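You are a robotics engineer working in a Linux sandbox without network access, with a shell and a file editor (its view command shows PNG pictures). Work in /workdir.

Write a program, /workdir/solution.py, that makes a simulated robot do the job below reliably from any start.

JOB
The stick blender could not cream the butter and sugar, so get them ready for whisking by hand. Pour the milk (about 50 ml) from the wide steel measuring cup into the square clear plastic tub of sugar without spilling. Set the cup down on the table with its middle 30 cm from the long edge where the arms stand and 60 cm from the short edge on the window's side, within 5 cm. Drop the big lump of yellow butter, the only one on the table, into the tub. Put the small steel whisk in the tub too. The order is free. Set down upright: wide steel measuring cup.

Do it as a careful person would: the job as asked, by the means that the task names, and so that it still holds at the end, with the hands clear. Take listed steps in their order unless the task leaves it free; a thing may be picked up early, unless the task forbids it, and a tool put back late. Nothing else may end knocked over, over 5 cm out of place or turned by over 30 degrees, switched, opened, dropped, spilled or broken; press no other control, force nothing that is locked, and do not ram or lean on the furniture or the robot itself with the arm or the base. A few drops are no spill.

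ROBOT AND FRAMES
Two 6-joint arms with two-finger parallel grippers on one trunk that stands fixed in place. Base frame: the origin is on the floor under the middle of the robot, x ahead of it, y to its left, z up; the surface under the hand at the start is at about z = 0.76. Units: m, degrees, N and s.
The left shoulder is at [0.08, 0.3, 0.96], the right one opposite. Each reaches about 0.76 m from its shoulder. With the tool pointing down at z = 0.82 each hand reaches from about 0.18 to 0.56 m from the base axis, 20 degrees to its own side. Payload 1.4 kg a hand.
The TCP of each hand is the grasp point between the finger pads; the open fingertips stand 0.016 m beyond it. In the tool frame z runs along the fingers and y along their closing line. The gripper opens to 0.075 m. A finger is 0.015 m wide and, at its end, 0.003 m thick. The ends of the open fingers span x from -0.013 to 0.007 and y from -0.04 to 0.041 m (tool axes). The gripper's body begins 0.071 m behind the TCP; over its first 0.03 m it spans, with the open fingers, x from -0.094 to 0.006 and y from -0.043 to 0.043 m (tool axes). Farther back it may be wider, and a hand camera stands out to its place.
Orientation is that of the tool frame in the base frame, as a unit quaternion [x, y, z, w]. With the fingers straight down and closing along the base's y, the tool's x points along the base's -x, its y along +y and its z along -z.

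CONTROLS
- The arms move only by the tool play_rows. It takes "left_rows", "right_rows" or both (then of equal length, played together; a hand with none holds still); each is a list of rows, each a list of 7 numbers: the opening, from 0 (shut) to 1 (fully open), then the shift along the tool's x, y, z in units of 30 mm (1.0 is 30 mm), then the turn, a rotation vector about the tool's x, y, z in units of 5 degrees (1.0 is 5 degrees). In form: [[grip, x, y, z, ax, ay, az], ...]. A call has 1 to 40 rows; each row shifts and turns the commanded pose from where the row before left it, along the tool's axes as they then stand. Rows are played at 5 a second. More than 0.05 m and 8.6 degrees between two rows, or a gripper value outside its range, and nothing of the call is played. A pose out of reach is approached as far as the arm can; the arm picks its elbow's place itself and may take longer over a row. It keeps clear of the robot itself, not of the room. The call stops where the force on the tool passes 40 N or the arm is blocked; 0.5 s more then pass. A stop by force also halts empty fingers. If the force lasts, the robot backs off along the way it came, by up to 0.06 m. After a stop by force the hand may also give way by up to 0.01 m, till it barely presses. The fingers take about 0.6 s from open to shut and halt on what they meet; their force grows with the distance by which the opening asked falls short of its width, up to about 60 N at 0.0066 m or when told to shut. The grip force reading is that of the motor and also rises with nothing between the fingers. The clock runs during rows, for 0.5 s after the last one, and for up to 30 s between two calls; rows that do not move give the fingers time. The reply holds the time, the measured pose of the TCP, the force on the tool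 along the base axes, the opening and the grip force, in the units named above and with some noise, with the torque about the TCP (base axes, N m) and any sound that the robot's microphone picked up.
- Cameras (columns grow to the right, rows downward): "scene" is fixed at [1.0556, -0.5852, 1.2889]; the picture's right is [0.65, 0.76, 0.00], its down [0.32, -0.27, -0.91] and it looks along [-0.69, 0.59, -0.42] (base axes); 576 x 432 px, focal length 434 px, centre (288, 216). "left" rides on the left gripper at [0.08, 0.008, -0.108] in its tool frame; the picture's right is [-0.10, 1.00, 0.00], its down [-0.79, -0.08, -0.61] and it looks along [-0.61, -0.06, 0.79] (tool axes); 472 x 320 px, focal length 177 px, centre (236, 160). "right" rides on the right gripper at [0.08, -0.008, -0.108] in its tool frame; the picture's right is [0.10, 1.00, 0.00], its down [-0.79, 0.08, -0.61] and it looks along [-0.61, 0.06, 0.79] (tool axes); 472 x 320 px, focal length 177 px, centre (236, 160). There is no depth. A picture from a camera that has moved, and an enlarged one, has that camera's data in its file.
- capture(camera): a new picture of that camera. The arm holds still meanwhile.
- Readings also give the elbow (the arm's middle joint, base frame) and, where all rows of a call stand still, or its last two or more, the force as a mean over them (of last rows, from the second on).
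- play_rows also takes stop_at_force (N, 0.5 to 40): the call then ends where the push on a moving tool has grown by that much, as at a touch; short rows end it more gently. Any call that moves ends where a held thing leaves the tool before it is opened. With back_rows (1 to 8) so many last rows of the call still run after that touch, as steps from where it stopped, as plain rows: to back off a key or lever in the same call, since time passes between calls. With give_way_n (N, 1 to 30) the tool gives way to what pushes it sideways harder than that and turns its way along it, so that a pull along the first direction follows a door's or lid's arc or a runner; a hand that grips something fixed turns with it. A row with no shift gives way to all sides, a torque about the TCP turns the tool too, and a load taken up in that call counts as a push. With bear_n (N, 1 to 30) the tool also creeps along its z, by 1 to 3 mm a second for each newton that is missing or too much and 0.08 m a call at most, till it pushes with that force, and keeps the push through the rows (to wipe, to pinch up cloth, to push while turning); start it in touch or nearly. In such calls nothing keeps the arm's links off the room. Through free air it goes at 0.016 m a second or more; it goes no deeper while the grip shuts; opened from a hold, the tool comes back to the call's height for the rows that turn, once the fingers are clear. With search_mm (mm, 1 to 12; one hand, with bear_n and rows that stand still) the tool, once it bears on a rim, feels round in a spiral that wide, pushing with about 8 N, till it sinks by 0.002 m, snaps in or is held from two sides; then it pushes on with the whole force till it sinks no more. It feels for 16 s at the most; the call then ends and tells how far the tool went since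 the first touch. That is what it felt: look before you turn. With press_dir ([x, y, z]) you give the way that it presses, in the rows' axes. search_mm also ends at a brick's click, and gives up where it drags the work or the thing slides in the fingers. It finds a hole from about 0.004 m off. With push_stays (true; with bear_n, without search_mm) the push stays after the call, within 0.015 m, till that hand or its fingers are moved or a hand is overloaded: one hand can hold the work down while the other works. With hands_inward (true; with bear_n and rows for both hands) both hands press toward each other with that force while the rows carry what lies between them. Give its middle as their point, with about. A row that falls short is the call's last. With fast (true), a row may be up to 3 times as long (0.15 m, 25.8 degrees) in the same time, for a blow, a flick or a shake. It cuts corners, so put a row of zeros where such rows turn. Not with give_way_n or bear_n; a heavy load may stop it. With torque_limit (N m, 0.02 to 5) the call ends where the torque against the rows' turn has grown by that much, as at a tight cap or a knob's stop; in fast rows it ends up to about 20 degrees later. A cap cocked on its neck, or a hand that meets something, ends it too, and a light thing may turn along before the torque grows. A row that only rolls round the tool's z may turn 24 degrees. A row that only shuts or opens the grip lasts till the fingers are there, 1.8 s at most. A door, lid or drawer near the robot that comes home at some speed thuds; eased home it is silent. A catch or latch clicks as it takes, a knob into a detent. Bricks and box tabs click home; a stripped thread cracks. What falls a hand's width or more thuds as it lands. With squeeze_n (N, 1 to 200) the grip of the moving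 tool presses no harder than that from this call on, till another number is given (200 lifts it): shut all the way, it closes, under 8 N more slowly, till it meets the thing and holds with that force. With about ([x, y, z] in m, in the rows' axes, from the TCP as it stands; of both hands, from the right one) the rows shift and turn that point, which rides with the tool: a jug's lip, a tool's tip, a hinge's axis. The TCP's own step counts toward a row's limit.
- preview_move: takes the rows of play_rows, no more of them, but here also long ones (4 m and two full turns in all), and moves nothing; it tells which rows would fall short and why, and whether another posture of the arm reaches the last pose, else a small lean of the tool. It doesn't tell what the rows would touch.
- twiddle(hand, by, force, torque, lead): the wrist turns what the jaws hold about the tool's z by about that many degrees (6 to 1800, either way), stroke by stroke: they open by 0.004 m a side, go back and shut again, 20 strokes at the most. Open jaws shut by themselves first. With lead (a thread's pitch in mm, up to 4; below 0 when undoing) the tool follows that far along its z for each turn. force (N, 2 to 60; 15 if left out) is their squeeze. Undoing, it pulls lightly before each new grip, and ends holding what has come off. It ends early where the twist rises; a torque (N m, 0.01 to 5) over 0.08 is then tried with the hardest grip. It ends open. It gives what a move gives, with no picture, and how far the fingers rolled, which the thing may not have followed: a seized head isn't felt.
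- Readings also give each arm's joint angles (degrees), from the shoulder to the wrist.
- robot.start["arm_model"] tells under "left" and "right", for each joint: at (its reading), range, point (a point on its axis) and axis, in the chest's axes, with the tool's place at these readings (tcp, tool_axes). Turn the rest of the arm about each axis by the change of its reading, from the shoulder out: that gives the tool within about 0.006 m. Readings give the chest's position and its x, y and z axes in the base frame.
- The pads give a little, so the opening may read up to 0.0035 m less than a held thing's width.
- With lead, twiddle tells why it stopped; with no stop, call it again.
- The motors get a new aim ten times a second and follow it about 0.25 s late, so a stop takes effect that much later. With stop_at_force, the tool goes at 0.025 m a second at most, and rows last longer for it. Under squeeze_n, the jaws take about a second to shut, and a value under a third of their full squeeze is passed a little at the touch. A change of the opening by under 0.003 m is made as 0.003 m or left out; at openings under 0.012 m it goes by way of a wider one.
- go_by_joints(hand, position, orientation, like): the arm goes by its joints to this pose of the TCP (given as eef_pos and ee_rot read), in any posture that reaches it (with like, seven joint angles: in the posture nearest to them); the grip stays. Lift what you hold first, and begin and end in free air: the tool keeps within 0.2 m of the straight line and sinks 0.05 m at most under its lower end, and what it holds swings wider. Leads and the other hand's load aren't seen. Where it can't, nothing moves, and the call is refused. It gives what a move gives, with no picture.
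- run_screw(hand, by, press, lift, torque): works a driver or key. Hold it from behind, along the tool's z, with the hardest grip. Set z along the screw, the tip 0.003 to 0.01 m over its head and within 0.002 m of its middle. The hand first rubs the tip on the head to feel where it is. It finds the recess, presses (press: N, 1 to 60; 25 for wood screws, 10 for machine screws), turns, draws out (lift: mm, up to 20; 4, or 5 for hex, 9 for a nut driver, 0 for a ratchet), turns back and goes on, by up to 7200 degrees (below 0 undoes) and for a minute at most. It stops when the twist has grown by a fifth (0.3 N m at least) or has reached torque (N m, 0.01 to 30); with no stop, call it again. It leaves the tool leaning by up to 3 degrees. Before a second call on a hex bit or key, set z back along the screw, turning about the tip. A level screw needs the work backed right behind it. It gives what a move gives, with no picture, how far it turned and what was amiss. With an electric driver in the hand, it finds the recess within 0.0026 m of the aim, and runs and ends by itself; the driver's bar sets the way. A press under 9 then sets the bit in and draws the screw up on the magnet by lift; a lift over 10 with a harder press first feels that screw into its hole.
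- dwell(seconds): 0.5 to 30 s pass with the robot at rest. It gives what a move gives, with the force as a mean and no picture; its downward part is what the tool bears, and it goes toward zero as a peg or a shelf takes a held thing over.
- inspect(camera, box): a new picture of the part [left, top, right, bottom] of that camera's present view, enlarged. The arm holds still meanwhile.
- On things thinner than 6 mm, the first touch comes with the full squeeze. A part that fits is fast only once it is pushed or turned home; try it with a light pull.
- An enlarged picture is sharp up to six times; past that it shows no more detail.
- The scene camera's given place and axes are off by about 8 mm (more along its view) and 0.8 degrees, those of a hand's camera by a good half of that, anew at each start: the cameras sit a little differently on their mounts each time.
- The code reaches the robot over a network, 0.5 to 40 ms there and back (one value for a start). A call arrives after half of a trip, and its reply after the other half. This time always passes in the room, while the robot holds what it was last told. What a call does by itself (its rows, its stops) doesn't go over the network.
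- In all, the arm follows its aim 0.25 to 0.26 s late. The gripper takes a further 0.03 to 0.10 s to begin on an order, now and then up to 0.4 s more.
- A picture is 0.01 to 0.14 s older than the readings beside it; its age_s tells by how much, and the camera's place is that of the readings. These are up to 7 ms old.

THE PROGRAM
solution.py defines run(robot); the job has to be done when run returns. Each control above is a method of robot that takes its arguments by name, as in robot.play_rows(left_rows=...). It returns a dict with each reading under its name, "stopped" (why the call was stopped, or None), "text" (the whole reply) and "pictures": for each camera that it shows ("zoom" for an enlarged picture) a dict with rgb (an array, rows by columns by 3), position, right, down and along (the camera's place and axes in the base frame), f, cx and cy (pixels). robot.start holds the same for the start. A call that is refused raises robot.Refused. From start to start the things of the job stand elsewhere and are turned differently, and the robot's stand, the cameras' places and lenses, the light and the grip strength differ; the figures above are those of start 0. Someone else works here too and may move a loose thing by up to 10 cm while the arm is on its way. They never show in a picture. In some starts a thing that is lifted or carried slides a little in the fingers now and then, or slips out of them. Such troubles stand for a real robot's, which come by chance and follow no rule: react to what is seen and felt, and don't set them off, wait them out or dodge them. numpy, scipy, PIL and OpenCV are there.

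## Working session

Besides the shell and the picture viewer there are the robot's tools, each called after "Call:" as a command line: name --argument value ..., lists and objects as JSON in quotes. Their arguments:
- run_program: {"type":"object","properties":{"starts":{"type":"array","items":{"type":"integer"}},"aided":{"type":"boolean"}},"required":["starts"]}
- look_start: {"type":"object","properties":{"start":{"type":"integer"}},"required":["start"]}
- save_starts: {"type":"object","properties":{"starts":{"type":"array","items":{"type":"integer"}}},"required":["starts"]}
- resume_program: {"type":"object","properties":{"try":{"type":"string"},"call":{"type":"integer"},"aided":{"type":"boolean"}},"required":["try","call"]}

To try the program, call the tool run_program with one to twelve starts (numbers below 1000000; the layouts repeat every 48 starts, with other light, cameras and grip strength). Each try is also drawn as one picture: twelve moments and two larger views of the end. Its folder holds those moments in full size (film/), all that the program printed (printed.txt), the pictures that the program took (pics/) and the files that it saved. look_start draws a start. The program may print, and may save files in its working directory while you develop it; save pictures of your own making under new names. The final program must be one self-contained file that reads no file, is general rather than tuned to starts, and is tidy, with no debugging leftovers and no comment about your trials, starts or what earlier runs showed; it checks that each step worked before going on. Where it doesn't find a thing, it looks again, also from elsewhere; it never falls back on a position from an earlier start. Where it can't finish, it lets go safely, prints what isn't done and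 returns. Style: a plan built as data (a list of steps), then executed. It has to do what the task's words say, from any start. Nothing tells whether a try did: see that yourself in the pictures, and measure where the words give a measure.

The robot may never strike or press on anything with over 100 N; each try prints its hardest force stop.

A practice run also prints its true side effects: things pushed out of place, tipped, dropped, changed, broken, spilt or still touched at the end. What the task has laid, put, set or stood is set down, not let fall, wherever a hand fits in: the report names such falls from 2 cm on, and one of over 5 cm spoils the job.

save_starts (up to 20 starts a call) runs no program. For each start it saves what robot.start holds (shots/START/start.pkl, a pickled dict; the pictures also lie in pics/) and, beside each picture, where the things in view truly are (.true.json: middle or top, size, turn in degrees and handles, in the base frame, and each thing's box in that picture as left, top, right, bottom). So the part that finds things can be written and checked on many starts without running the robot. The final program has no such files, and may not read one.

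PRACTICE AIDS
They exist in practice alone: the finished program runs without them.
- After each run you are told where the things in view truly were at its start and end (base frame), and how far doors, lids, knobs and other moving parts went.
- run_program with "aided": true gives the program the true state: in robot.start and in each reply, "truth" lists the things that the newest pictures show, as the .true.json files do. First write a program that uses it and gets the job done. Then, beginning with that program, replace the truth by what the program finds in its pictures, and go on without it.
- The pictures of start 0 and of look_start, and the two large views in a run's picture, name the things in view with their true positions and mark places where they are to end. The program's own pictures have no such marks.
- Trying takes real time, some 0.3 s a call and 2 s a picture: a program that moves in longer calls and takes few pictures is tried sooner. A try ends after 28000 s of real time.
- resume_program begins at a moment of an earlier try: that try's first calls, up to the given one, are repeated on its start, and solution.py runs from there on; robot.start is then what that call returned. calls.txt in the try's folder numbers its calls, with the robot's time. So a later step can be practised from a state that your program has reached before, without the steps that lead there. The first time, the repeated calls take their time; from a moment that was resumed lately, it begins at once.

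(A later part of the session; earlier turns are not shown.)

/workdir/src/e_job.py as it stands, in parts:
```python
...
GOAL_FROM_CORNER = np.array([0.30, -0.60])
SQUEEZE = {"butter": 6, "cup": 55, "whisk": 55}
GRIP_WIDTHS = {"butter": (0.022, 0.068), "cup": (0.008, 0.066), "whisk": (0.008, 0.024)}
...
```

```bash
cd /workdir; sed -i 's/SQUEEZE = {"butter": 6,/SQUEEZE = {"butter": 9,/' src/e_job.py; sh dev/build.sh; cat src/a_geometry.py src/d_motion.py
```

```text
1576 solution.py
"""Butter, milk and whisk into the tub of sugar; the measuring cup onto its place.

Lengths are in metres, angles in degrees, poses are 4x4 matrices in the base frame.
"""
from collections import namedtuple
from contextlib import suppress
from functools import partial

import cv2
import numpy as np
from scipy import ndimage
from scipy.spatial.transform import Rotation

TABLE = 0.76
SIDES = ("left", "right")
OTHER = {"left": "right", "right": "left"}
OUTWARD = {"left": 1.0, "right": -1.0}


class Trouble(Exception):
    """A step did not work out."""


# ---------------------------------------------------------------- poses

def shift(x=0.0, y=0.0, z=0.0):
    offset = np.stack(np.broadcast_arrays(x, y, z), -1)
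    pose = np.zeros(offset.shape[:-1] + (4, 4)) + np.eye(4)
    pose[..., :3, 3] = offset
    return pose


def turn(axis, degrees):
    angle = np.radians(degrees)
    i, j = {"x": (1, 2), "y": (2, 0), "z": (0, 1)}[axis]
    pose = np.zeros(np.shape(angle) + (4, 4)) + np.eye(4)
    pose[..., i, i] = pose[..., j, j] = np.cos(angle)
    pose[..., j, i] = np.sin(angle)
    pose[..., i, j] = -np.sin(angle)
    return pose


def on_table(x, y, yaw=0.0):
    return shift(x, y, TABLE) @ turn("z", yaw)


def place_of(pose):
    return pose[..., :3, 3]


def yaw_of(pose):
    return np.degrees(np.arctan2(pose[..., 1, 0], pose[..., 0, 0]))


def lying(pose):
    """The pose on the table straight below."""
    return on_table(*place_of(pose)[:2], yaw_of(pose))


def is_level(pose):
    return pose[2, 2] > 0.98


def apply(pose, points):
    """Points (k, 3) in the frames of poses (..., 4, 4), as base points (..., k, 3)."""
    return np.asarray(points) @ np.swapaxes(pose[..., :3, :3], -1, -2) + pose[..., None, :3, 3]


def inverse(pose):
    return np.linalg.inv(pose)


def wrap(degrees, period=360.0):
    return (degrees + period / 2) % period - period / 2


def gap(a, b):
    """The distance and the angle between two poses."""
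    angle = Rotation.from_matrix(a[:3, :3].T @ b[:3, :3]).magnitude()
    return np.linalg.norm(place_of(a) - place_of(b)), np.degrees(angle)


def between(a, b, fractions):
    """Poses on the straight way from a to b."""
    fractions = np.asarray(fractions, float)[:, None]
    spin = Rotation.from_matrix(a[:3, :3].T @ b[:3, :3]).as_rotvec()
    poses = shift(*(place_of(a) + fractions * (place_of(b) - place_of(a))).T)
    poses[:, :3, :3] = a[:3, :3] @ Rotation.from_rotvec(fractions * spin).as_matrix()
    return poses


def mesh(*axes):
    """All combinations of the values, one flat array for each axis."""
    return [a.ravel() for a in np.meshgrid(*[np.asarray(a, float) for a in axes], indexing="ij")]


def pointing(azimuth, lean):
    """A tool that leans from straight down toward an azimuth, with its camera trailing."""
    return turn("z", azimuth) @ turn("y", 180.0 - np.asarray(lean))


# ---------------------------------------------------------------- the arms

JOINT_LOW = np.array([-140.0, -88.0, -88.0, -88.0, -88.0, -118.0])
JOINT_HIGH = np.array([140.0, 118.0, 85.0, 88.0, 88.0, 118.0])
SHOULDER_OUT, UPPER_ARM, FOREARM, FOREARM_UP, WRIST, HAND, HAND_CRANK = (
    0.02, 0.264, 0.245, 0.06, 0.074, 0.1663, 0.044)
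FULL_OPENING = 0.075
CAMERA_IN_TOOL = np.array([0.08, 0.0, -0.108])


def arm_base(side):
    return np.array([0.06, 0.3 * OUTWARD[side], 0.96])


def arm_frames(side, joints):
    """The frames of the elbow, the forearm's end, the wrist and the tool."""
    q = np.moveaxis(np.asarray(joints, float), -1, 0)
    elbow = (shift(*arm_base(side)) @ turn("z", q[0]) @ shift(x=SHOULDER_OUT)
             @ turn("y", q[1]) @ shift(z=UPPER_ARM))
    forearm = elbow @ turn("y", q[2]) @ shift(FOREARM, 0, FOREARM_UP)
    wrist = forearm @ turn("y", q[3]) @ shift(x=WRIST)
    tool = wrist @ turn("z", q[4]) @ turn("x", q[5]) @ shift(HAND, 0, -HAND_CRANK) @ turn("y", 90)
    return elbow, forearm, wrist, tool


def joints_for(side, tool):
    """The joint angles for tool poses, and by how many degrees they keep off their limits."""
    x, y, z = (tool[..., :3, k] for k in range(3))
    wrist = place_of(tool) - HAND * z - HAND_CRANK * x - arm_base(side)
    swing = np.arctan2(wrist[..., 1], wrist[..., 0])
    c, s = np.cos(swing), np.sin(swing)
    pitch = np.arctan2(-z[..., 2], c * z[..., 0] + s * z[..., 1])
    pitch = np.where(pitch < -np.pi / 2, pitch + 2 * np.pi, pitch)
    sideways = np.arcsin(np.clip(c * z[..., 1] - s * z[..., 0], -1, 1))
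    up = np.stack([c * np.sin(pitch), s * np.sin(pitch), np.cos(pitch)], -1)
    roll = np.arctan2((up * y).sum(-1), -(up * x).sum(-1))
    out = np.hypot(wrist[..., 0], wrist[..., 1]) - SHOULDER_OUT - WRIST * np.cos(pitch)
    height = wrist[..., 2] + WRIST * np.sin(pitch)
    reach, lower = np.hypot(out, height), np.hypot(FOREARM, FOREARM_UP)
    bend = np.arccos(np.clip((reach**2 - UPPER_ARM**2 - lower**2) / (2 * UPPER_ARM * lower), -1, 1))
    shoulder = np.arctan2(out, height) - np.arctan2(lower * np.sin(bend), UPPER_ARM + lower * np.cos(bend))
    elbow = bend - np.arctan2(FOREARM, FOREARM_UP)
    joints = np.degrees(np.stack([swing, shoulder, elbow, pitch - shoulder - elbow, sideways, roll], -1))
    stretch = np.degrees(bend) - 22 - 1000 * np.maximum(0, reach - UPPER_ARM - lower)
    spare = np.minimum(joints - JOINT_LOW, JOINT_HIGH - joints)
    spare[..., 4] -= 12
    return joints, np.minimum(spare.min(-1), stretch)


def hand_balls(opening):
    """The hand as balls (x, y, z, radius) in the tool frame; the first four are the finger ends."""
    finger = [(-0.003, 0.002, 0.009, 0.007), (-0.006, 0.003, -0.005, 0.010), (-0.004, 0.006, -0.022, 0.010),
              (-0.024, 0.006, -0.016, 0.010), (-0.006, 0.011, -0.043, 0.015), (-0.034, 0.011, -0.038, 0.015),
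              (-0.060, 0.011, -0.044, 0.015), (-0.087, 0.011, -0.056, 0.015)]
    balls = [(x, sign * (opening / 2 + y), z, r) for x, y, z, r in finger for sign in (1, -1)]
    balls += [(x, y, -0.073, 0.02) for x in (-0.01, -0.045, -0.082) for y in (-0.028, 0.028)]
    balls += [(-0.044, 0, -0.11, 0.035), (-0.044, 0, -0.166, 0.04), (-0.085, 0, -0.1, 0.02),
              (0.087, 0, -0.117, 0.02), (0.02, 0, -0.12, 0.008), (0.05, 0, -0.12, 0.008)]
    return np.array(balls)


def arm_balls(side, joints, opening):
    """The centres (..., k, 3) and radii (k) of the balls that cover hand, wrist and forearm."""
    elbow, forearm, wrist, tool = arm_frames(side, joints)
    hand = hand_balls(opening)
    links = [place_of(wrist @ shift(z=0.055))]
    links += [place_of(forearm) + f * (place_of(elbow) - place_of(forearm)) for f in (0, 0.3, 0.6, 1)]
    centres = np.concatenate([apply(tool, hand[:, :3]), np.stack(links, -2)], -2)
    return centres, np.r_[hand[:, 3], 0.043, 0.05, 0.04, 0.04, 0.055]


# ---------------------------------------------------------------- the things
# Each has its origin on the table. The cup's x runs toward its handle, the whisk's
# toward its wires and the butter's along its broad faces.

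CUP_RADIUS, CUP_HEIGHT = 0.029, 0.040
SLEEVE_FOOT, SLEEVE_TOP = np.array([0.040, 0, 0.053]), np.array([0.067, 0, 0.095])
TUB_HALF, TUB_FOOT_HALF, TUB_CORNER, TUB_HEIGHT, SUGAR_HEIGHT = 0.064, 0.048, 0.026, 0.142, 0.025
WHISK_END, WHISK_NECK, WHISK_BULB = (np.array(p) for p in (
    [-0.111, 0, 0.008], [-0.017, 0, 0.015], [0.085, 0, 0.023]))
BUTTER_ROUNDING = 0.012
BUTTER_CORNERS = np.array([(-15, -6, 11), (-15, 4, 11), (14, -7, 11), (14, 3, 12),
                           (-9, -3, 38), (-8, 5, 45), (9, 0, 44), (10, 4, 46)]) / 1000


def ball_chain(a, b, first, last, count):
    return np.linspace(np.r_[a, first], np.r_[b, last], count)


BALLS = {
    "cup": np.vstack([[(0.014 * np.cos(a), 0.014 * np.sin(a), z, 0.016)
                       for a in np.arange(6) * np.pi / 3 for z in (0.013, 0.028)],
                      ball_chain(SLEEVE_FOOT, SLEEVE_TOP, 0.008, 0.008, 4)]),
    "butter": np.array([(-0.01, 0, 0.021, 0.023), (0.01, 0, 0.021, 0.023), (0, 0, 0.039, 0.021)]),
    "whisk": np.vstack([ball_chain(WHISK_END, WHISK_NECK, 0.008, 0.008, 6),
                        ball_chain(WHISK_NECK, WHISK_BULB, 0.005, 0.023, 6)[1:]]),
    "whisk in the tub": np.array([(0, 0, 0.13, 0.115)]),
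}


def tub_distance(tub, points):
    """From points to the tub's wall."""
    local = (points - place_of(tub)) @ tub[:3, :3]
    height = local[..., 2]
    half = np.interp(height, [0, TUB_HEIGHT - 0.015], [TUB_FOOT_HALF, TUB_HALF - 0.003])
    corner = np.abs(local[..., :2]) - (half - TUB_CORNER)[..., None]
    outside = np.linalg.norm(np.maximum(corner, 0), axis=-1) + np.minimum(corner.max(-1), 0) - TUB_CORNER
    return np.hypot(outside, np.maximum(0, height - TUB_HEIGHT)) - 0.003


# ---------------------------------------------------------------- moving

Pace = namedtuple("Pace", "step angle")
BRISK, STEADY, GENTLE, CREEP = Pace(0.04, 7.0), Pace(0.025, 5.0), Pace(0.014, 3.5), Pace(0.006, 2.0)


class Hand:
    """One arm with its gripper: what it was told (aim) and what it reads (tool, width, push from below)."""

    def __init__(self, robot, side):
        self.robot, self.side = robot, side
        self.read(robot.start)
        self.aim = self.tool
        self.opening = FULL_OPENING

    def read(self, reply):
        self.tool = shift(*reply[f"{self.side}_eef_pos"])
        self.tool[:3, :3] = Rotation.from_quat(reply[f"{self.side}_ee_rot"]).as_matrix()
        self.width, self.joints = reply[f"{self.side}_width"], reply[f"{self.side}_joint angles"]
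        self.push = reply[f"{self.side}_contact_force"][2]

    def play(self, poses, **options):
        """Plays one row for each pose; returns why the call fell short, or None."""
        rows = []
        for pose in poses:
            step = inverse(self.aim) @ pose
            spin = Rotation.from_matrix(step[:3, :3]).as_rotvec(degrees=True)
            rows.append([float(v) for v in (self.opening / FULL_OPENING, *place_of(step) / 0.03, *spin / 5)])
            self.aim = pose
        try:
            reply = self.robot.play_rows(**{f"{self.side}_rows": rows}, **options)
        except self.robot.Refused as refusal:
            self.rest()
            return str(refusal)
        self.read(reply)
        problem = reply["stopped"] or next((key for key in reply if "out of reach" in key), None)
        if reply["stopped"] and "force" in problem:
            self.aim = self.tool
        elif problem:
            self.rest()
        return problem

    def rest(self):
        """Makes the pose at which the tool stands its commanded pose."""
        self.aim = self.tool
        orientation = Rotation.from_matrix(self.tool[:3, :3]).as_quat().tolist()
        with suppress(self.robot.Refused):
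            self.read(self.robot.go_by_joints(hand=self.side, position=place_of(self.tool).tolist(),
                                              orientation=orientation, like=list(self.joints)))

    def follow(self, way, pace, **options):
        """Goes through the poses, starting and stopping softly; returns why it fell short, or None."""
        way = [self.aim, *way]
        lengths = [max(d / pace.step, a / pace.angle) + 1e-9 for d, a in map(gap, way, way[1:])]
        marks = np.r_[0, np.cumsum(lengths)]
        calls = int(marks[-1] / 35) + 1
        share = marks[-1] / calls
        count = int(share) + 3
        speeds = np.minimum(np.minimum(np.arange(1, count + 1), np.arange(count, 0, -1)) / 3, 1)
        for call in range(calls):
            at = np.interp(share * (call + np.cumsum(speeds) / speeds.sum()), marks, np.arange(len(way)))
            legs = np.minimum(at.astype(int), len(way) - 2)
            problem = self.play([between(way[k], way[k + 1], [t - k])[0] for k, t in zip(legs, at)], **options)
            if problem:
                return problem
        return None

    def move(self, way, pace, **options):
        problem = self.follow(way, pace, **options)
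        if problem:
            raise Trouble(f"the {self.side} hand stopped: {problem}")

    def settle(self, target, within=0.002, **options):
        """Makes up for the soft joints' lag."""
        for _ in range(2):
            miss = place_of(target) - place_of(self.tool)
            if not within < np.linalg.norm(miss) < 0.025:
                return
            self.move([shift(*miss) @ self.aim], CREEP, **options)

    def touch_down(self, lowest):
        """Sinks step by step till the tool bears on something or has come down to a height, and eases off."""
        free_lag, free_push = np.clip(self.tool[2, 3] - self.aim[2, 3], -0.005, 0.005), self.push
        extra = 0.0
        while (extra < 0.008 and self.push < free_push + 8
               and self.tool[2, 3] > lowest + 0.002 and self.aim[2, 3] > lowest - 0.02):
            if self.play([shift(z=-0.003) @ self.aim, shift(z=-0.007) @ self.aim], stop_at_force=15):
                return
            extra = self.tool[2, 3] - self.aim[2, 3] - free_lag
        if extra > 0.004:
            self.play([shift(z=extra - 0.001) @ self.aim])

    def set_fingers(self, opening, **options):
        self.opening = opening
        self.play([self.aim] * 2, **options)
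```

```bash
cd /workdir; cat src/b_seeing.py
```

```text
# ---------------------------------------------------------------- seeing
# A thing is found by laying its outline and colours over a picture at many poses.

Sighting = namedtuple("Sighting", "pose score eye look")
Part = namedtuple("Part", "cue weight points along", defaults=[None])


def blurred(image, sigma):
    return cv2.GaussianBlur(image, (0, 0), sigma)


def ramp(values, zero, one):
    return np.clip((values - zero) / (one - zero), 0, 1)


def unit(vectors):
    return vectors / (np.linalg.norm(vectors, axis=-1, keepdims=True) + 1e-9)


class View:
    """A picture with its camera; covers are point sets whose hulls block the view."""

    def __init__(self, picture, covers=()):
        self.rgb = picture["rgb"].astype(np.float32)
        self.eye = np.array(picture["position"], float)
        self.camera = shift(*self.eye)
        self.camera[:3, :3] = Rotation.from_matrix(np.array([picture[k] for k in ("right", "down", "along")]).T).as_matrix()
        self.focal, self.centre = picture["f"], np.array([picture["cx"], picture["cy"]]) - 0.5
        self.size = np.array(self.rgb.shape[1::-1])
        self.free = np.ones(self.rgb.shape[:2], np.float32)
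        for points in covers:
            self.cover(points)
        red, green, blue = np.moveaxis(blurred(self.rgb, 0.8) + 4, -1, 0)
        self.brightness = np.maximum(red, blue)
        self.warmth = (red - blue) / self.brightness
        self.hue = (green - blue) / np.maximum(red - blue, 1)
        self.cached = {}

    def cover(self, points):
        pixels, depth = self.project(points)
        if depth.min() > 0.005:
            cv2.fillConvexPoly(self.free, cv2.convexHull(pixels.astype(np.int32)), 0)

    def project(self, points):
        local = (points - self.eye) @ self.camera[:3, :3]
        return self.centre + self.focal * local[..., :2] / np.maximum(local[..., 2:], 1e-3), local[..., 2]

    def sample(self, image, pixels):
        """An image's values at pixels (..., 2); zero outside."""
        flat = pixels.reshape(-1, 2).astype(np.float32)
        grid = np.resize(flat, (len(flat) // 1000 + 1, 1000, 2))
        values = cv2.remap(image, grid, None, cv2.INTER_LINEAR).reshape(-1, *image.shape[2:])
        return values[:len(flat)].reshape(pixels.shape[:-1] + image.shape[2:])

    def at(self, image, points):
        return self.sample(image, self.project(points)[0])

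    def cue(self, name, level):
        """A map of one kind of evidence, at a coarseness of 2**level pixels."""
        if (name, level) not in self.cached:
            self.cached[name, level] = self.compute(name, 2.0**level).astype(np.float32)
        return self.cached[name, level]

    def compute(self, name, scale):
        if name == "slopes":
            dy, dx = np.gradient(blurred(np.log(self.rgb + 20), 0.6 + 0.4 * scale), axis=(0, 1))
            tensor = np.stack([dy * dy - dx * dx, -2 * dx * dy, dx * dx + dy * dy], -1).mean(-2)
            return tensor * (0.6 + 0.4 * scale) ** 2
        if name in ("edge", "busy"):
            tensor = blurred(self.cue("slopes", int(scale > 2)), 0.6 * scale)
            energy = tensor[..., 2]
            grain = 4 * np.percentile(energy, 25) + 0.012**2
            if name == "busy":
                return energy / (energy + 3 * grain)
            return tensor[..., :2] / ((energy + blurred(energy, 2 * scale)) / 2 + grain)[..., None]
        if name == "sheen":
            blue = blurred(self.rgb[..., 2], 0.6)
            reach = min(60, int(0.032 * self.focal / max(self.eye[2] - TABLE, 0.15)))
            ground = cv2.medianBlur(blue.astype(np.uint8), 2 * reach + 1)
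            return blurred(ramp(np.log((blue + 20) / (ground + 20.0)), 0.04, 0.3), 0.5 * scale)
        hue, warmth, brightness = self.hue, self.warmth, self.brightness
        if name == "wood":
            likeness = ramp(hue, 0.0, 0.1) * ramp(hue, 0.6, 0.53) * ramp(warmth, 0.1, 0.22) * ramp(brightness, 55, 80)
        elif name == "yellow":
            wood = np.clip(np.median(np.r_[0.37, hue[(warmth > 0.3) & (brightness > 70)]]), 0.33, 0.42)
            likeness = ramp(hue, wood + 0.09, wood + 0.17) * ramp(hue, 1.2, 1.05) * ramp(warmth, 0.08, 0.18)
        elif name == "green":
            likeness = ramp(self.rgb[..., 1] - self.rgb[..., 0], 0, 20)
        elif name == "pale":
            likeness = ramp(np.abs(warmth), 0.42, 0.22) * ramp(brightness, 45, 75) * ramp(hue * np.maximum(warmth, 0.01), 0.3, 0.15)
        else:
            likeness = ramp(brightness, 110, 70) * ramp(warmth * brightness, 45, 20)
        return blurred(likeness, 0.5 * scale)


def ring(radius, height, count):
    """Points on a level circle, and its directions there."""
    x, y = np.moveaxis(turn("z", np.arange(count) * 360 / count)[:, :3, :2], -1, 0)
    return radius * x + [0, 0, height], y


def rounded_square(half, height, count):
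    """Points on the tub's wall at a height, and its directions there."""
    angle = np.radians(np.arange(count) * 360 / count + 4)
    rays = np.stack([np.cos(angle), np.sin(angle), 0 * angle], -1)
    points = half * rays / (np.abs(rays) ** 5).sum(-1, keepdims=True) ** 0.2
    return points + [0, 0, height], np.cross([0, 0, 1], rays * np.abs(rays) ** 3)


def flanks(eye, centres, along, offsets):
    """Points beside an axis as each eye (n, 3) sees it: (n, 2k, 3)."""
    sideways = unit(np.cross(along, centres - eye[:, None])) * np.reshape(offsets, (-1, 1))
    return np.concatenate([centres + sideways, centres - sideways], 1)


def silhouette(eye, corners, rounding, count):
    """The outline of a rounded block as each eye sees it: offsets from its middle, and directions."""
    middle = corners.mean(0)
    ray = middle - eye
    first = unit(np.cross(ray, [0.01, 0.02, 1]))
    plane = np.stack([first, np.cross(unit(ray), first)], 1)
    shrink = 1 + ray @ (corners - middle).T / (ray * ray).sum(-1, keepdims=True)
    flat = (plane @ (corners - middle).T) / shrink[:, None]
    normals, spokes = (ring(1, 0, n)[0][:, :2] for n in (36, count))
    support = (normals @ flat).max(-1) + rounding
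    nearness = (spokes @ normals.T).astype(np.float32) / support[:, None].astype(np.float32)
    offsets, facing = spokes / nearness.max(-1)[..., None], normals[nearness.argmax(-1)]
    return offsets @ plane, facing[..., ::-1] * [-1, 1] @ plane


def slab_outline(eye, middle, axes, count):
    """The outline of a slim rounded slab as each eye sees it: offsets from its middle, and directions."""
    ray = unit(middle - eye)[:, None]
    inward = unit(ray @ np.linalg.inv(axes))
    first = unit(np.cross(inward, [0.01, 0.02, 1]))
    cos, sin = ring(1, 0, count)[0].T[:2, :, None]
    normal = cos * first + sin * np.cross(inward, first)
    offsets = normal / np.sqrt(np.abs(normal) + 1e-9) / (np.abs(normal) ** 1.5).sum(-1, keepdims=True) ** (1 / 3)
    return offsets @ axes, np.cross(normal @ np.linalg.inv(axes).T, ray)


def cup_parts(eye):
    up, across, handle = np.array([0, 0, 1.0]), np.array([0, 1.0, 0]), unit(SLEEVE_TOP - SLEEVE_FOOT)
    sleeve = np.linspace(SLEEVE_FOOT, SLEEVE_TOP, 7)[1:-1]
    block = np.array([0.0255 * handle, 0.0072 * across, 0.0038 * np.cross(handle, across)])
    outline, along = slab_outline(eye, sleeve[2], block, 16)
    steep = ramp(np.median(unit(eye - CUP_HEIGHT * up)[:, 2]), 0.2, 0.6)
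    foot = turn("z", np.degrees(np.arctan2(eye[:, 1:2], eye[:, :1])) + np.linspace(-60, 60, 7))
    return [Part("edge", 0.6 + 0.3 * steep, *ring(CUP_RADIUS - 0.0003, CUP_HEIGHT, 24)),
            Part("edge", 0.5 - 0.3 * steep, flanks(eye, np.outer([0.01, 0.02, 0.03], up), up, CUP_RADIUS), up),
            Part("edge", 0.25 - 0.2 * steep, (CUP_RADIUS - 0.001) * foot[..., :3, 0], foot[..., :3, 1]),
            Part("edge", 0.6, sleeve[2] + outline, along),
            Part("dark", 0.8, sleeve),
            Part("dark", -0.5, flanks(eye, sleeve, handle, 0.014)),
            Part("pale", 0.6 * steep, ring(0.019, CUP_HEIGHT, 10)[0]),
            Part("pale", -0.4 * steep, ring(0.04, CUP_HEIGHT, 12)[0])]


def whisk_parts(eye):
    axis = unit(WHISK_BULB - WHISK_END)
    handle = np.linspace(WHISK_END, WHISK_NECK, 10)[1:-1]
    wires = np.linspace(WHISK_NECK, WHISK_BULB, 8)[1:]
    spread = np.linspace(0.004, 0.021, 8)[1:]
    fan = np.concatenate([flanks(eye, wires, axis, share * spread) for share in (0.9, 0.35)], 1)
    beside = np.concatenate([flanks(eye, handle[::2], axis, 0.019), flanks(eye, wires, axis, spread + 0.013)], 1)
    ends, outward = np.array([WHISK_END, WHISK_BULB + 0.026 * axis])[:, None], np.array([-axis, axis])[:, None]
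    beyond = flanks(eye, (ends + outward * [[0.008], [0.016]]).reshape(-1, 3), axis, 0.003)
    tip = flanks(eye, (ends - outward * [[0.004], [0.01]]).reshape(-1, 3), axis, [0.002, 0.002, 0.005, 0.013])
    return [Part("edge", 0.5, flanks(eye, handle, axis, 0.006), axis),
            Part("edge", 0.7, fan, fan - (WHISK_NECK - 0.02 * axis)),
            Part("sheen", 0.9, handle), Part("sheen", 0.9, fan), Part("sheen", 0.5, tip),
            Part("sheen", -0.5, flanks(eye, handle, axis, 0.012)), Part("sheen", -0.8, beside), Part("sheen", -0.6, beyond),
            Part("busy", -0.3, beside), Part("wood", 0.6, beside), Part("green", -2.0, fan)]


def leaning_whisk_parts(eye):
    axis = unit(WHISK_BULB - WHISK_END)
    handle = np.linspace(WHISK_END, WHISK_NECK, 10)[1:-1]
    wires = np.linspace(WHISK_NECK, WHISK_BULB, 8)[1:]
    fan = np.concatenate([flanks(eye, wires, axis, share * np.linspace(0.006, 0.021, 7)) for share in (0.9, 0.35)], 1)
    return [Part("edge", 0.5, flanks(eye, handle, axis, 0.0065), axis),
            Part("edge", 0.7, fan, fan - (WHISK_NECK - 0.02 * axis))]


def butter_parts(corners, eye):
    middle = corners.mean(0)
    outline, along = silhouette(eye, corners, BUTTER_ROUNDING, 20)
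    return [Part("yellow", 1.4, middle + np.concatenate([0.8 * outline, 0.35 * outline[:, ::4]], 1)),
            Part("yellow", -1.0, middle + 1.25 * outline),
            Part("edge", 0.7, middle + outline, along),
            Part("busy", -0.5, middle + 0.35 * outline[:, ::4])]


def tub_parts(eye):
    return [Part("edge", 0.5, *rounded_square(TUB_HALF, 0.130, 32)),
            Part("edge", 0.5, *rounded_square(0.0595, TUB_HEIGHT, 32)),
            Part("sheen", 1.2, rounded_square(0.0615, 0.136, 32)[0]),
            Part("pale", 0.6, np.concatenate([rounded_square(0.036, z, 12)[0] for z in (0.008, 0.022)])),
            Part("wood", 0.4, rounded_square(0.07, 0.0, 12)[0])]


# Parts, the period of the turn, a cue that shows at an anchor point, a ball round it all,
# the least score that counts, and by how much a sway shows.
Look = namedtuple("Look", "parts period cue anchor middle radius least sway", defaults=[0.0])
LOOKS = {
    "tub": [Look(tub_parts, 90, "pale", (0, 0, 0.02), (0, 0, 0.08), 0.125, 0.5)],
    "butter": [Look(partial(butter_parts, apply(turn("z", flip) @ rest, BUTTER_CORNERS)), 180, "yellow", middle, middle, 0.065, 0.7)
               for rest, middle in ((shift(), (0, 0, 0.027)), (shift(0, 0.027, 0.017) @ turn("x", 90), (0, 0, 0.017)))
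               for flip in (0, 180)],
    "cup": [Look(cup_parts, 360, "dark", (0.053, 0, 0.074), (0.015, 0, 0.045), 0.08, 0.56, 2.5)],
    "whisk": [Look(whisk_parts, 360, "sheen", (-0.03, 0, 0.014), (0, 0, 0.012), 0.14, 0.55)],
}
LEANING_WHISK = LOOKS["whisk"][0]._replace(parts=leaning_whisk_parts, least=0.4)


def agreement(view, look, poses, tolerance):
    """How well a thing at each of the poses agrees with a picture, from 0 to about 1."""
    local = (inverse(view.camera) @ poses).astype(np.float32)
    eye = inverse(local)[:, :3, 3]
    depth = max(np.median(local[:, 2, 3]), 0.08)
    level = int(np.clip(np.round(np.log2(tolerance * view.focal / depth)), 0, 4))
    total = shown = whole = 0.0
    for part in look.parts(eye):
        points = apply(local, part.points.astype(np.float32))
        flat = points[..., :2] / np.maximum(points[..., 2:], 1e-3)
        pixels = view.centre + view.focal * flat
        seen, values = view.sample(view.free, pixels), view.sample(view.cue(part.cue, level), pixels)
        if part.along is not None:
            along = np.atleast_2d(part.along).astype(np.float32) @ np.swapaxes(local[:, :3, :3], 1, 2)
            dx, dy = np.moveaxis(along[..., :2] - flat * along[..., 2:], -1, 0)
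            values = (values[..., 0] * (dx * dx - dy * dy) + values[..., 1] * 2 * dx * dy) / (dx * dx + dy * dy + 1e-12)
        total = total + part.weight * (values * seen).mean(-1)
        shown, whole = shown + max(part.weight, 0) * seen.mean(-1), whole + max(part.weight, 0)
    return total / np.maximum(0.85 * shown + 0.15 * whole, 0.6 * whole)


def refine(view, look, pose, height, yaw, swing, rng):
    """The best pose near a given one. As the camera's aim is not exact, it may leave the height that is
    expected, slide along the line of sight and seem to sway."""
    anchor = apply(pose, [look.anchor])[0]
    ray = anchor - view.eye
    slack = 0.006 + 0.035 * np.hypot(*ray[:2])
    slide = 0.04 * np.linalg.norm(ray) / np.clip(-1.4 * unit(ray)[2], 0.25, 1)
    axes = np.vstack([np.linalg.svd(ray[None])[2][1:], unit(ray)])
    mean, scatter = np.zeros(6), np.diag([0.005, 0.005, slide, 5.0, look.sway, look.sway]) ** 2
    for tolerance in np.geomspace(0.005, 0.0012, 10):
        trials = np.vstack([mean, rng.multivariate_normal(mean, scatter, 160)])
        pivots = shift(*(anchor + trials[:, :3] @ axes).T)
        upright = turn("z", yaw_of(pose) + trials[:, 3]) @ shift(*-np.array(look.anchor))
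        poses, swayed = pivots @ upright, pivots @ turn("x", trials[:, 4]) @ turn("y", trials[:, 5]) @ upright
        doubt = (((poses[:, 2, 3] - height) / slack) ** 2 + ((trials[:, 4:] / 4) ** 2).sum(-1)
                 + 2 * (wrap(yaw_of(poses) - yaw) / swing) ** 2 * (swing < 45))
        scores = agreement(view, look, swayed, tolerance) - 0.01 * doubt
        best = np.argsort(-scores)[:16]
        scatter = 0.4 * scatter + 0.6 * np.cov(trials[best].T)
        mean = trials[best[:6]].mean(0)
    return Sighting(poses[best[0]], scores[best[0]], view.eye, look)


def search(view, look, around, radius, swing=180, count=4, height=None):
    """Fits of a thing within a radius and a swing of a pose, best first; they keep near its height or a given one."""
    dx, dy = mesh(*[np.arange(-int(radius / 0.007), int(radius / 0.007) + 1) * 0.007] * 2)
    anchors = apply(around, [look.anchor])[0] + np.c_[dx, dy, 0 * dx][np.hypot(dx, dy) <= radius]
    if radius > 0.06:
        anchors = anchors[(view.at(view.cue(look.cue, 1) * view.free, anchors) > 0.3) & within_reach(anchors)]
    if not len(anchors):
        return []
    steps = min(swing, look.period / 2) // 10
    k, yaw = mesh(np.arange(len(anchors)), yaw_of(around) + 10 * np.arange(-steps, steps + 1))
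    poses = shift(*anchors[k.astype(int)].T) @ turn("z", yaw) @ shift(*-np.array(look.anchor))
    scores = np.concatenate([agreement(view, look, some, 0.005) for some in np.array_split(poses, len(poses) // 1500 + 1)])
    rng, fits = np.random.default_rng(0), []
    while len(fits) < count and scores.max() > 0:
        best = poses[np.argmax(scores)]
        fits.append(refine(view, look, best, height or around[2, 3], yaw_of(around), swing, rng))
        same = np.linalg.norm(place_of(poses) - place_of(best), axis=-1) < min(0.025, radius / 2)
        scores[same & (np.abs(wrap(yaw_of(poses) - yaw_of(best), look.period)) < look.period / 9)] = 0
    return sorted(fits, key=lambda fit: -fit.score)


def grounded(sighting):
    """The pose at which the line of sight puts a thing on the table."""
    ray = apply(sighting.pose, [sighting.look.middle])[0] - sighting.eye
    return shift(*ray * (TABLE - sighting.pose[2, 3]) / min(ray[2], -0.05)) @ sighting.pose


def same_place(a, b):
    """Whether two sightings by one camera agree; they are less sure along its line of sight."""
    step, ray = place_of(grounded(a)) - place_of(grounded(b)), unit((place_of(b.pose) - b.eye) * [1, 1, 0])
    return np.linalg.norm(step - 0.4 * (step @ ray) * ray) < 0.017


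def is_credible(view, name, fit, tub):
    """Rules out fits in the tub or along its rim, which looks much like steel, and a whisk whose wires don't show."""
    if name == "whisk" and view.at(view.free, apply(fit.pose, [WHISK_BULB]))[0] < 0.5:
        return False
    if tub is None or name == "tub":
        return True
    rays = apply(fit.pose, np.linspace(WHISK_END, WHISK_BULB, 7)) - view.eye
    at_rim = view.eye + rays * (TABLE + TUB_HEIGHT - view.eye[2]) / rays[:, 2:]
    return gap(tub, grounded(fit))[0] > 0.05 and (name != "whisk" or np.median(tub_distance(tub, at_rim)) > 0.03)


def within_reach(points):
    x, y = points[..., 0], np.abs(points[..., 1])
    return (x > 0.18) & (y < 0.56) & (np.hypot(x - 0.06, y - 0.3) < 0.76)


def gripper_covers(tool, width):
    """The outlines of a hand's fingers and body, as point sets."""
    def box(*sections):
        return np.array([(x, y, z) for xs, ys, z in sections for x in xs for y in ys])

    half = width / 2
    fingers = [box(((-0.012, 0.007), (s * (half - 0.002), s * (half + 0.004)), 0.018),
                   ((-0.094, 0.008), (s * half, s * (half + 0.028)), -0.06)) for s in (1, -1)]
    body = box(((-0.094, 0.008), (-0.05, 0.05), -0.055), ((-0.094, 0.008), (-0.05, 0.05), -0.1))
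    return [apply(tool, points) for points in fingers + [body]]


def table_edge(view, inside, outward, span, length):
    """How far out the table ends, abreast of the camera, searched from a point on it; None if no edge shows."""
    offsets, slants = np.arange(0, span, 0.002), np.radians(np.arange(-8, 8.1, 0.5))
    lengths = np.linspace(-length / 2, length / 2, 50)
    outward = np.array([*outward, 0.0])
    inside, along = np.array([*inside, TABLE]), np.cross([0, 0, 1], outward)
    points = inside + offsets[:, None, None, None] * outward + lengths[:, None] * (along + slants[:, None, None] * outward)
    colour = blurred(np.log(view.rgb + 20), 0.7)
    sides = [points + sign * 0.004 * outward for sign in (1, -1)]
    step = np.linalg.norm(view.at(colour, sides[0]) - view.at(colour, sides[1]), axis=-1)
    seen = np.minimum(view.at(view.free, sides[0]), view.at(view.free, sides[1])) > 0.99
    ranked, count = np.sort(np.where(seen, step, 9), -1), seen.sum(-1)
    strength = np.take_along_axis(ranked, count[..., None] // 4, -1)[..., 0] * (count >= 25)
    profile = strength.max(-1)
    strong = np.flatnonzero(profile > max(0.13, 0.45 * profile.max()))
    if not len(strong):
        return None
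    best = strong[0] + np.argmax(profile[strong[0]:strong[0] + 5])
    return inside @ outward + offsets[best] + slants[np.argmax(strength[best])] * (view.eye - inside) @ along


class Clutter:
    """Whatever else stands on the table: the space through which no picture shows bare wood."""
    CELL, CORNER, SHAPE = 0.01, np.array([0.2, -0.75, TABLE]), (75, 160, 45)

    def __init__(self, views, room):
        cells = self.CORNER + self.CELL * np.moveaxis(np.indices(self.SHAPE), 0, -1)
        votes = np.where(cells[..., 2] > TABLE + 0.27, 9, 0).astype(np.float32)
        for view in views:
            bare = (view.cue("wood", 0) > 0.7) & (view.warmth > 0.3) & (view.cue("sheen", 0) < 0.4)
            bare &= view.cue("slopes", 0)[..., 2] < 0.075**2
            reach = int(0.013 * view.focal)
            bare = cv2.erode(bare.astype(np.float32), np.ones((2 * reach + 1,) * 2))
            evidence = (bare - 0.25) * view.free
            votes += [view.at(evidence, slab) for slab in cells]
            view.cached.clear()
        self.height = np.argmax(votes > 0.1, -1) * self.CELL
        self.ground, self.field = cells[:, :, 2].copy(), None
        self.leave_out(room)

    def leave_out(self, room):
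        """Takes the job's own things out of the clutter; returns whether any of them was in it."""
        own = (self.ground[..., 0] < room.edge + 0.02) | (room.thing_distance(self.ground) < 0.05)
        own |= np.linalg.norm(self.ground - place_of(room.things["tub"]), axis=-1) < 0.1
        changed = self.height[own].any()
        self.height = ndimage.grey_opening(self.height * ~own, 2)
        solid = (np.arange(self.SHAPE[2]) * self.CELL < self.height[..., None]) & (self.height[..., None] > 0.015)
        self.field = ndimage.distance_transform_edt(~solid).astype(np.float32) * self.CELL if solid.any() else None
        return changed

    def distance(self, points):
        if self.field is None:
            return np.inf
        index = np.clip(np.round((points - self.CORNER) / self.CELL).astype(int), 0, np.array(self.SHAPE) - 1)
        return self.field[index[..., 0], index[..., 1], index[..., 2]]


class Eyes:
    """The three cameras."""

    def __init__(self, robot, hands):
        self.robot, self.hands = robot, hands

    def view(self, camera, box=None):
        if box is None:
            picture = self.robot.capture(camera=camera)["pictures"][camera]
        else:
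            picture = self.robot.inspect(camera=camera, box=box)["pictures"]["zoom"]
        return View(picture, [cover for hand in self.hands.values() for cover in gripper_covers(hand.tool, hand.width)])

    def enlarge(self, camera, view, point, radius):
        """An enlarged picture of a ball round a point in a view."""
        pixel, depth = view.project(point)
        half = view.size * np.clip(view.focal * radius / max(depth, 0.01) / view.size[1], 0.08, 0.5)
        middle = np.clip(pixel, half, view.size - half)
        return self.view(camera, [int(v) for v in (*(middle - half), *(middle + half))])

    def sight(self, camera, view, name, around, radius, tub=None):
        """Where a thing is in a view, if an enlarged picture bears it out; else None."""
        fits = [fit for look in LOOKS[name] for fit in search(view, look, around, radius) if is_credible(view, name, fit, tub)]
        for fit in sorted(fits, key=lambda fit: -fit.score)[:2]:
            look = fit.look
            if fit.score > 0.85 * look.least:
                close = self.enlarge(camera, view, apply(fit.pose, [look.middle])[0], look.radius)
                better = search(close, look, fit.pose, 0.008, 45, 2, TABLE)
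                if better and better[0].score > look.least:
                    return better[0]
        return None
```

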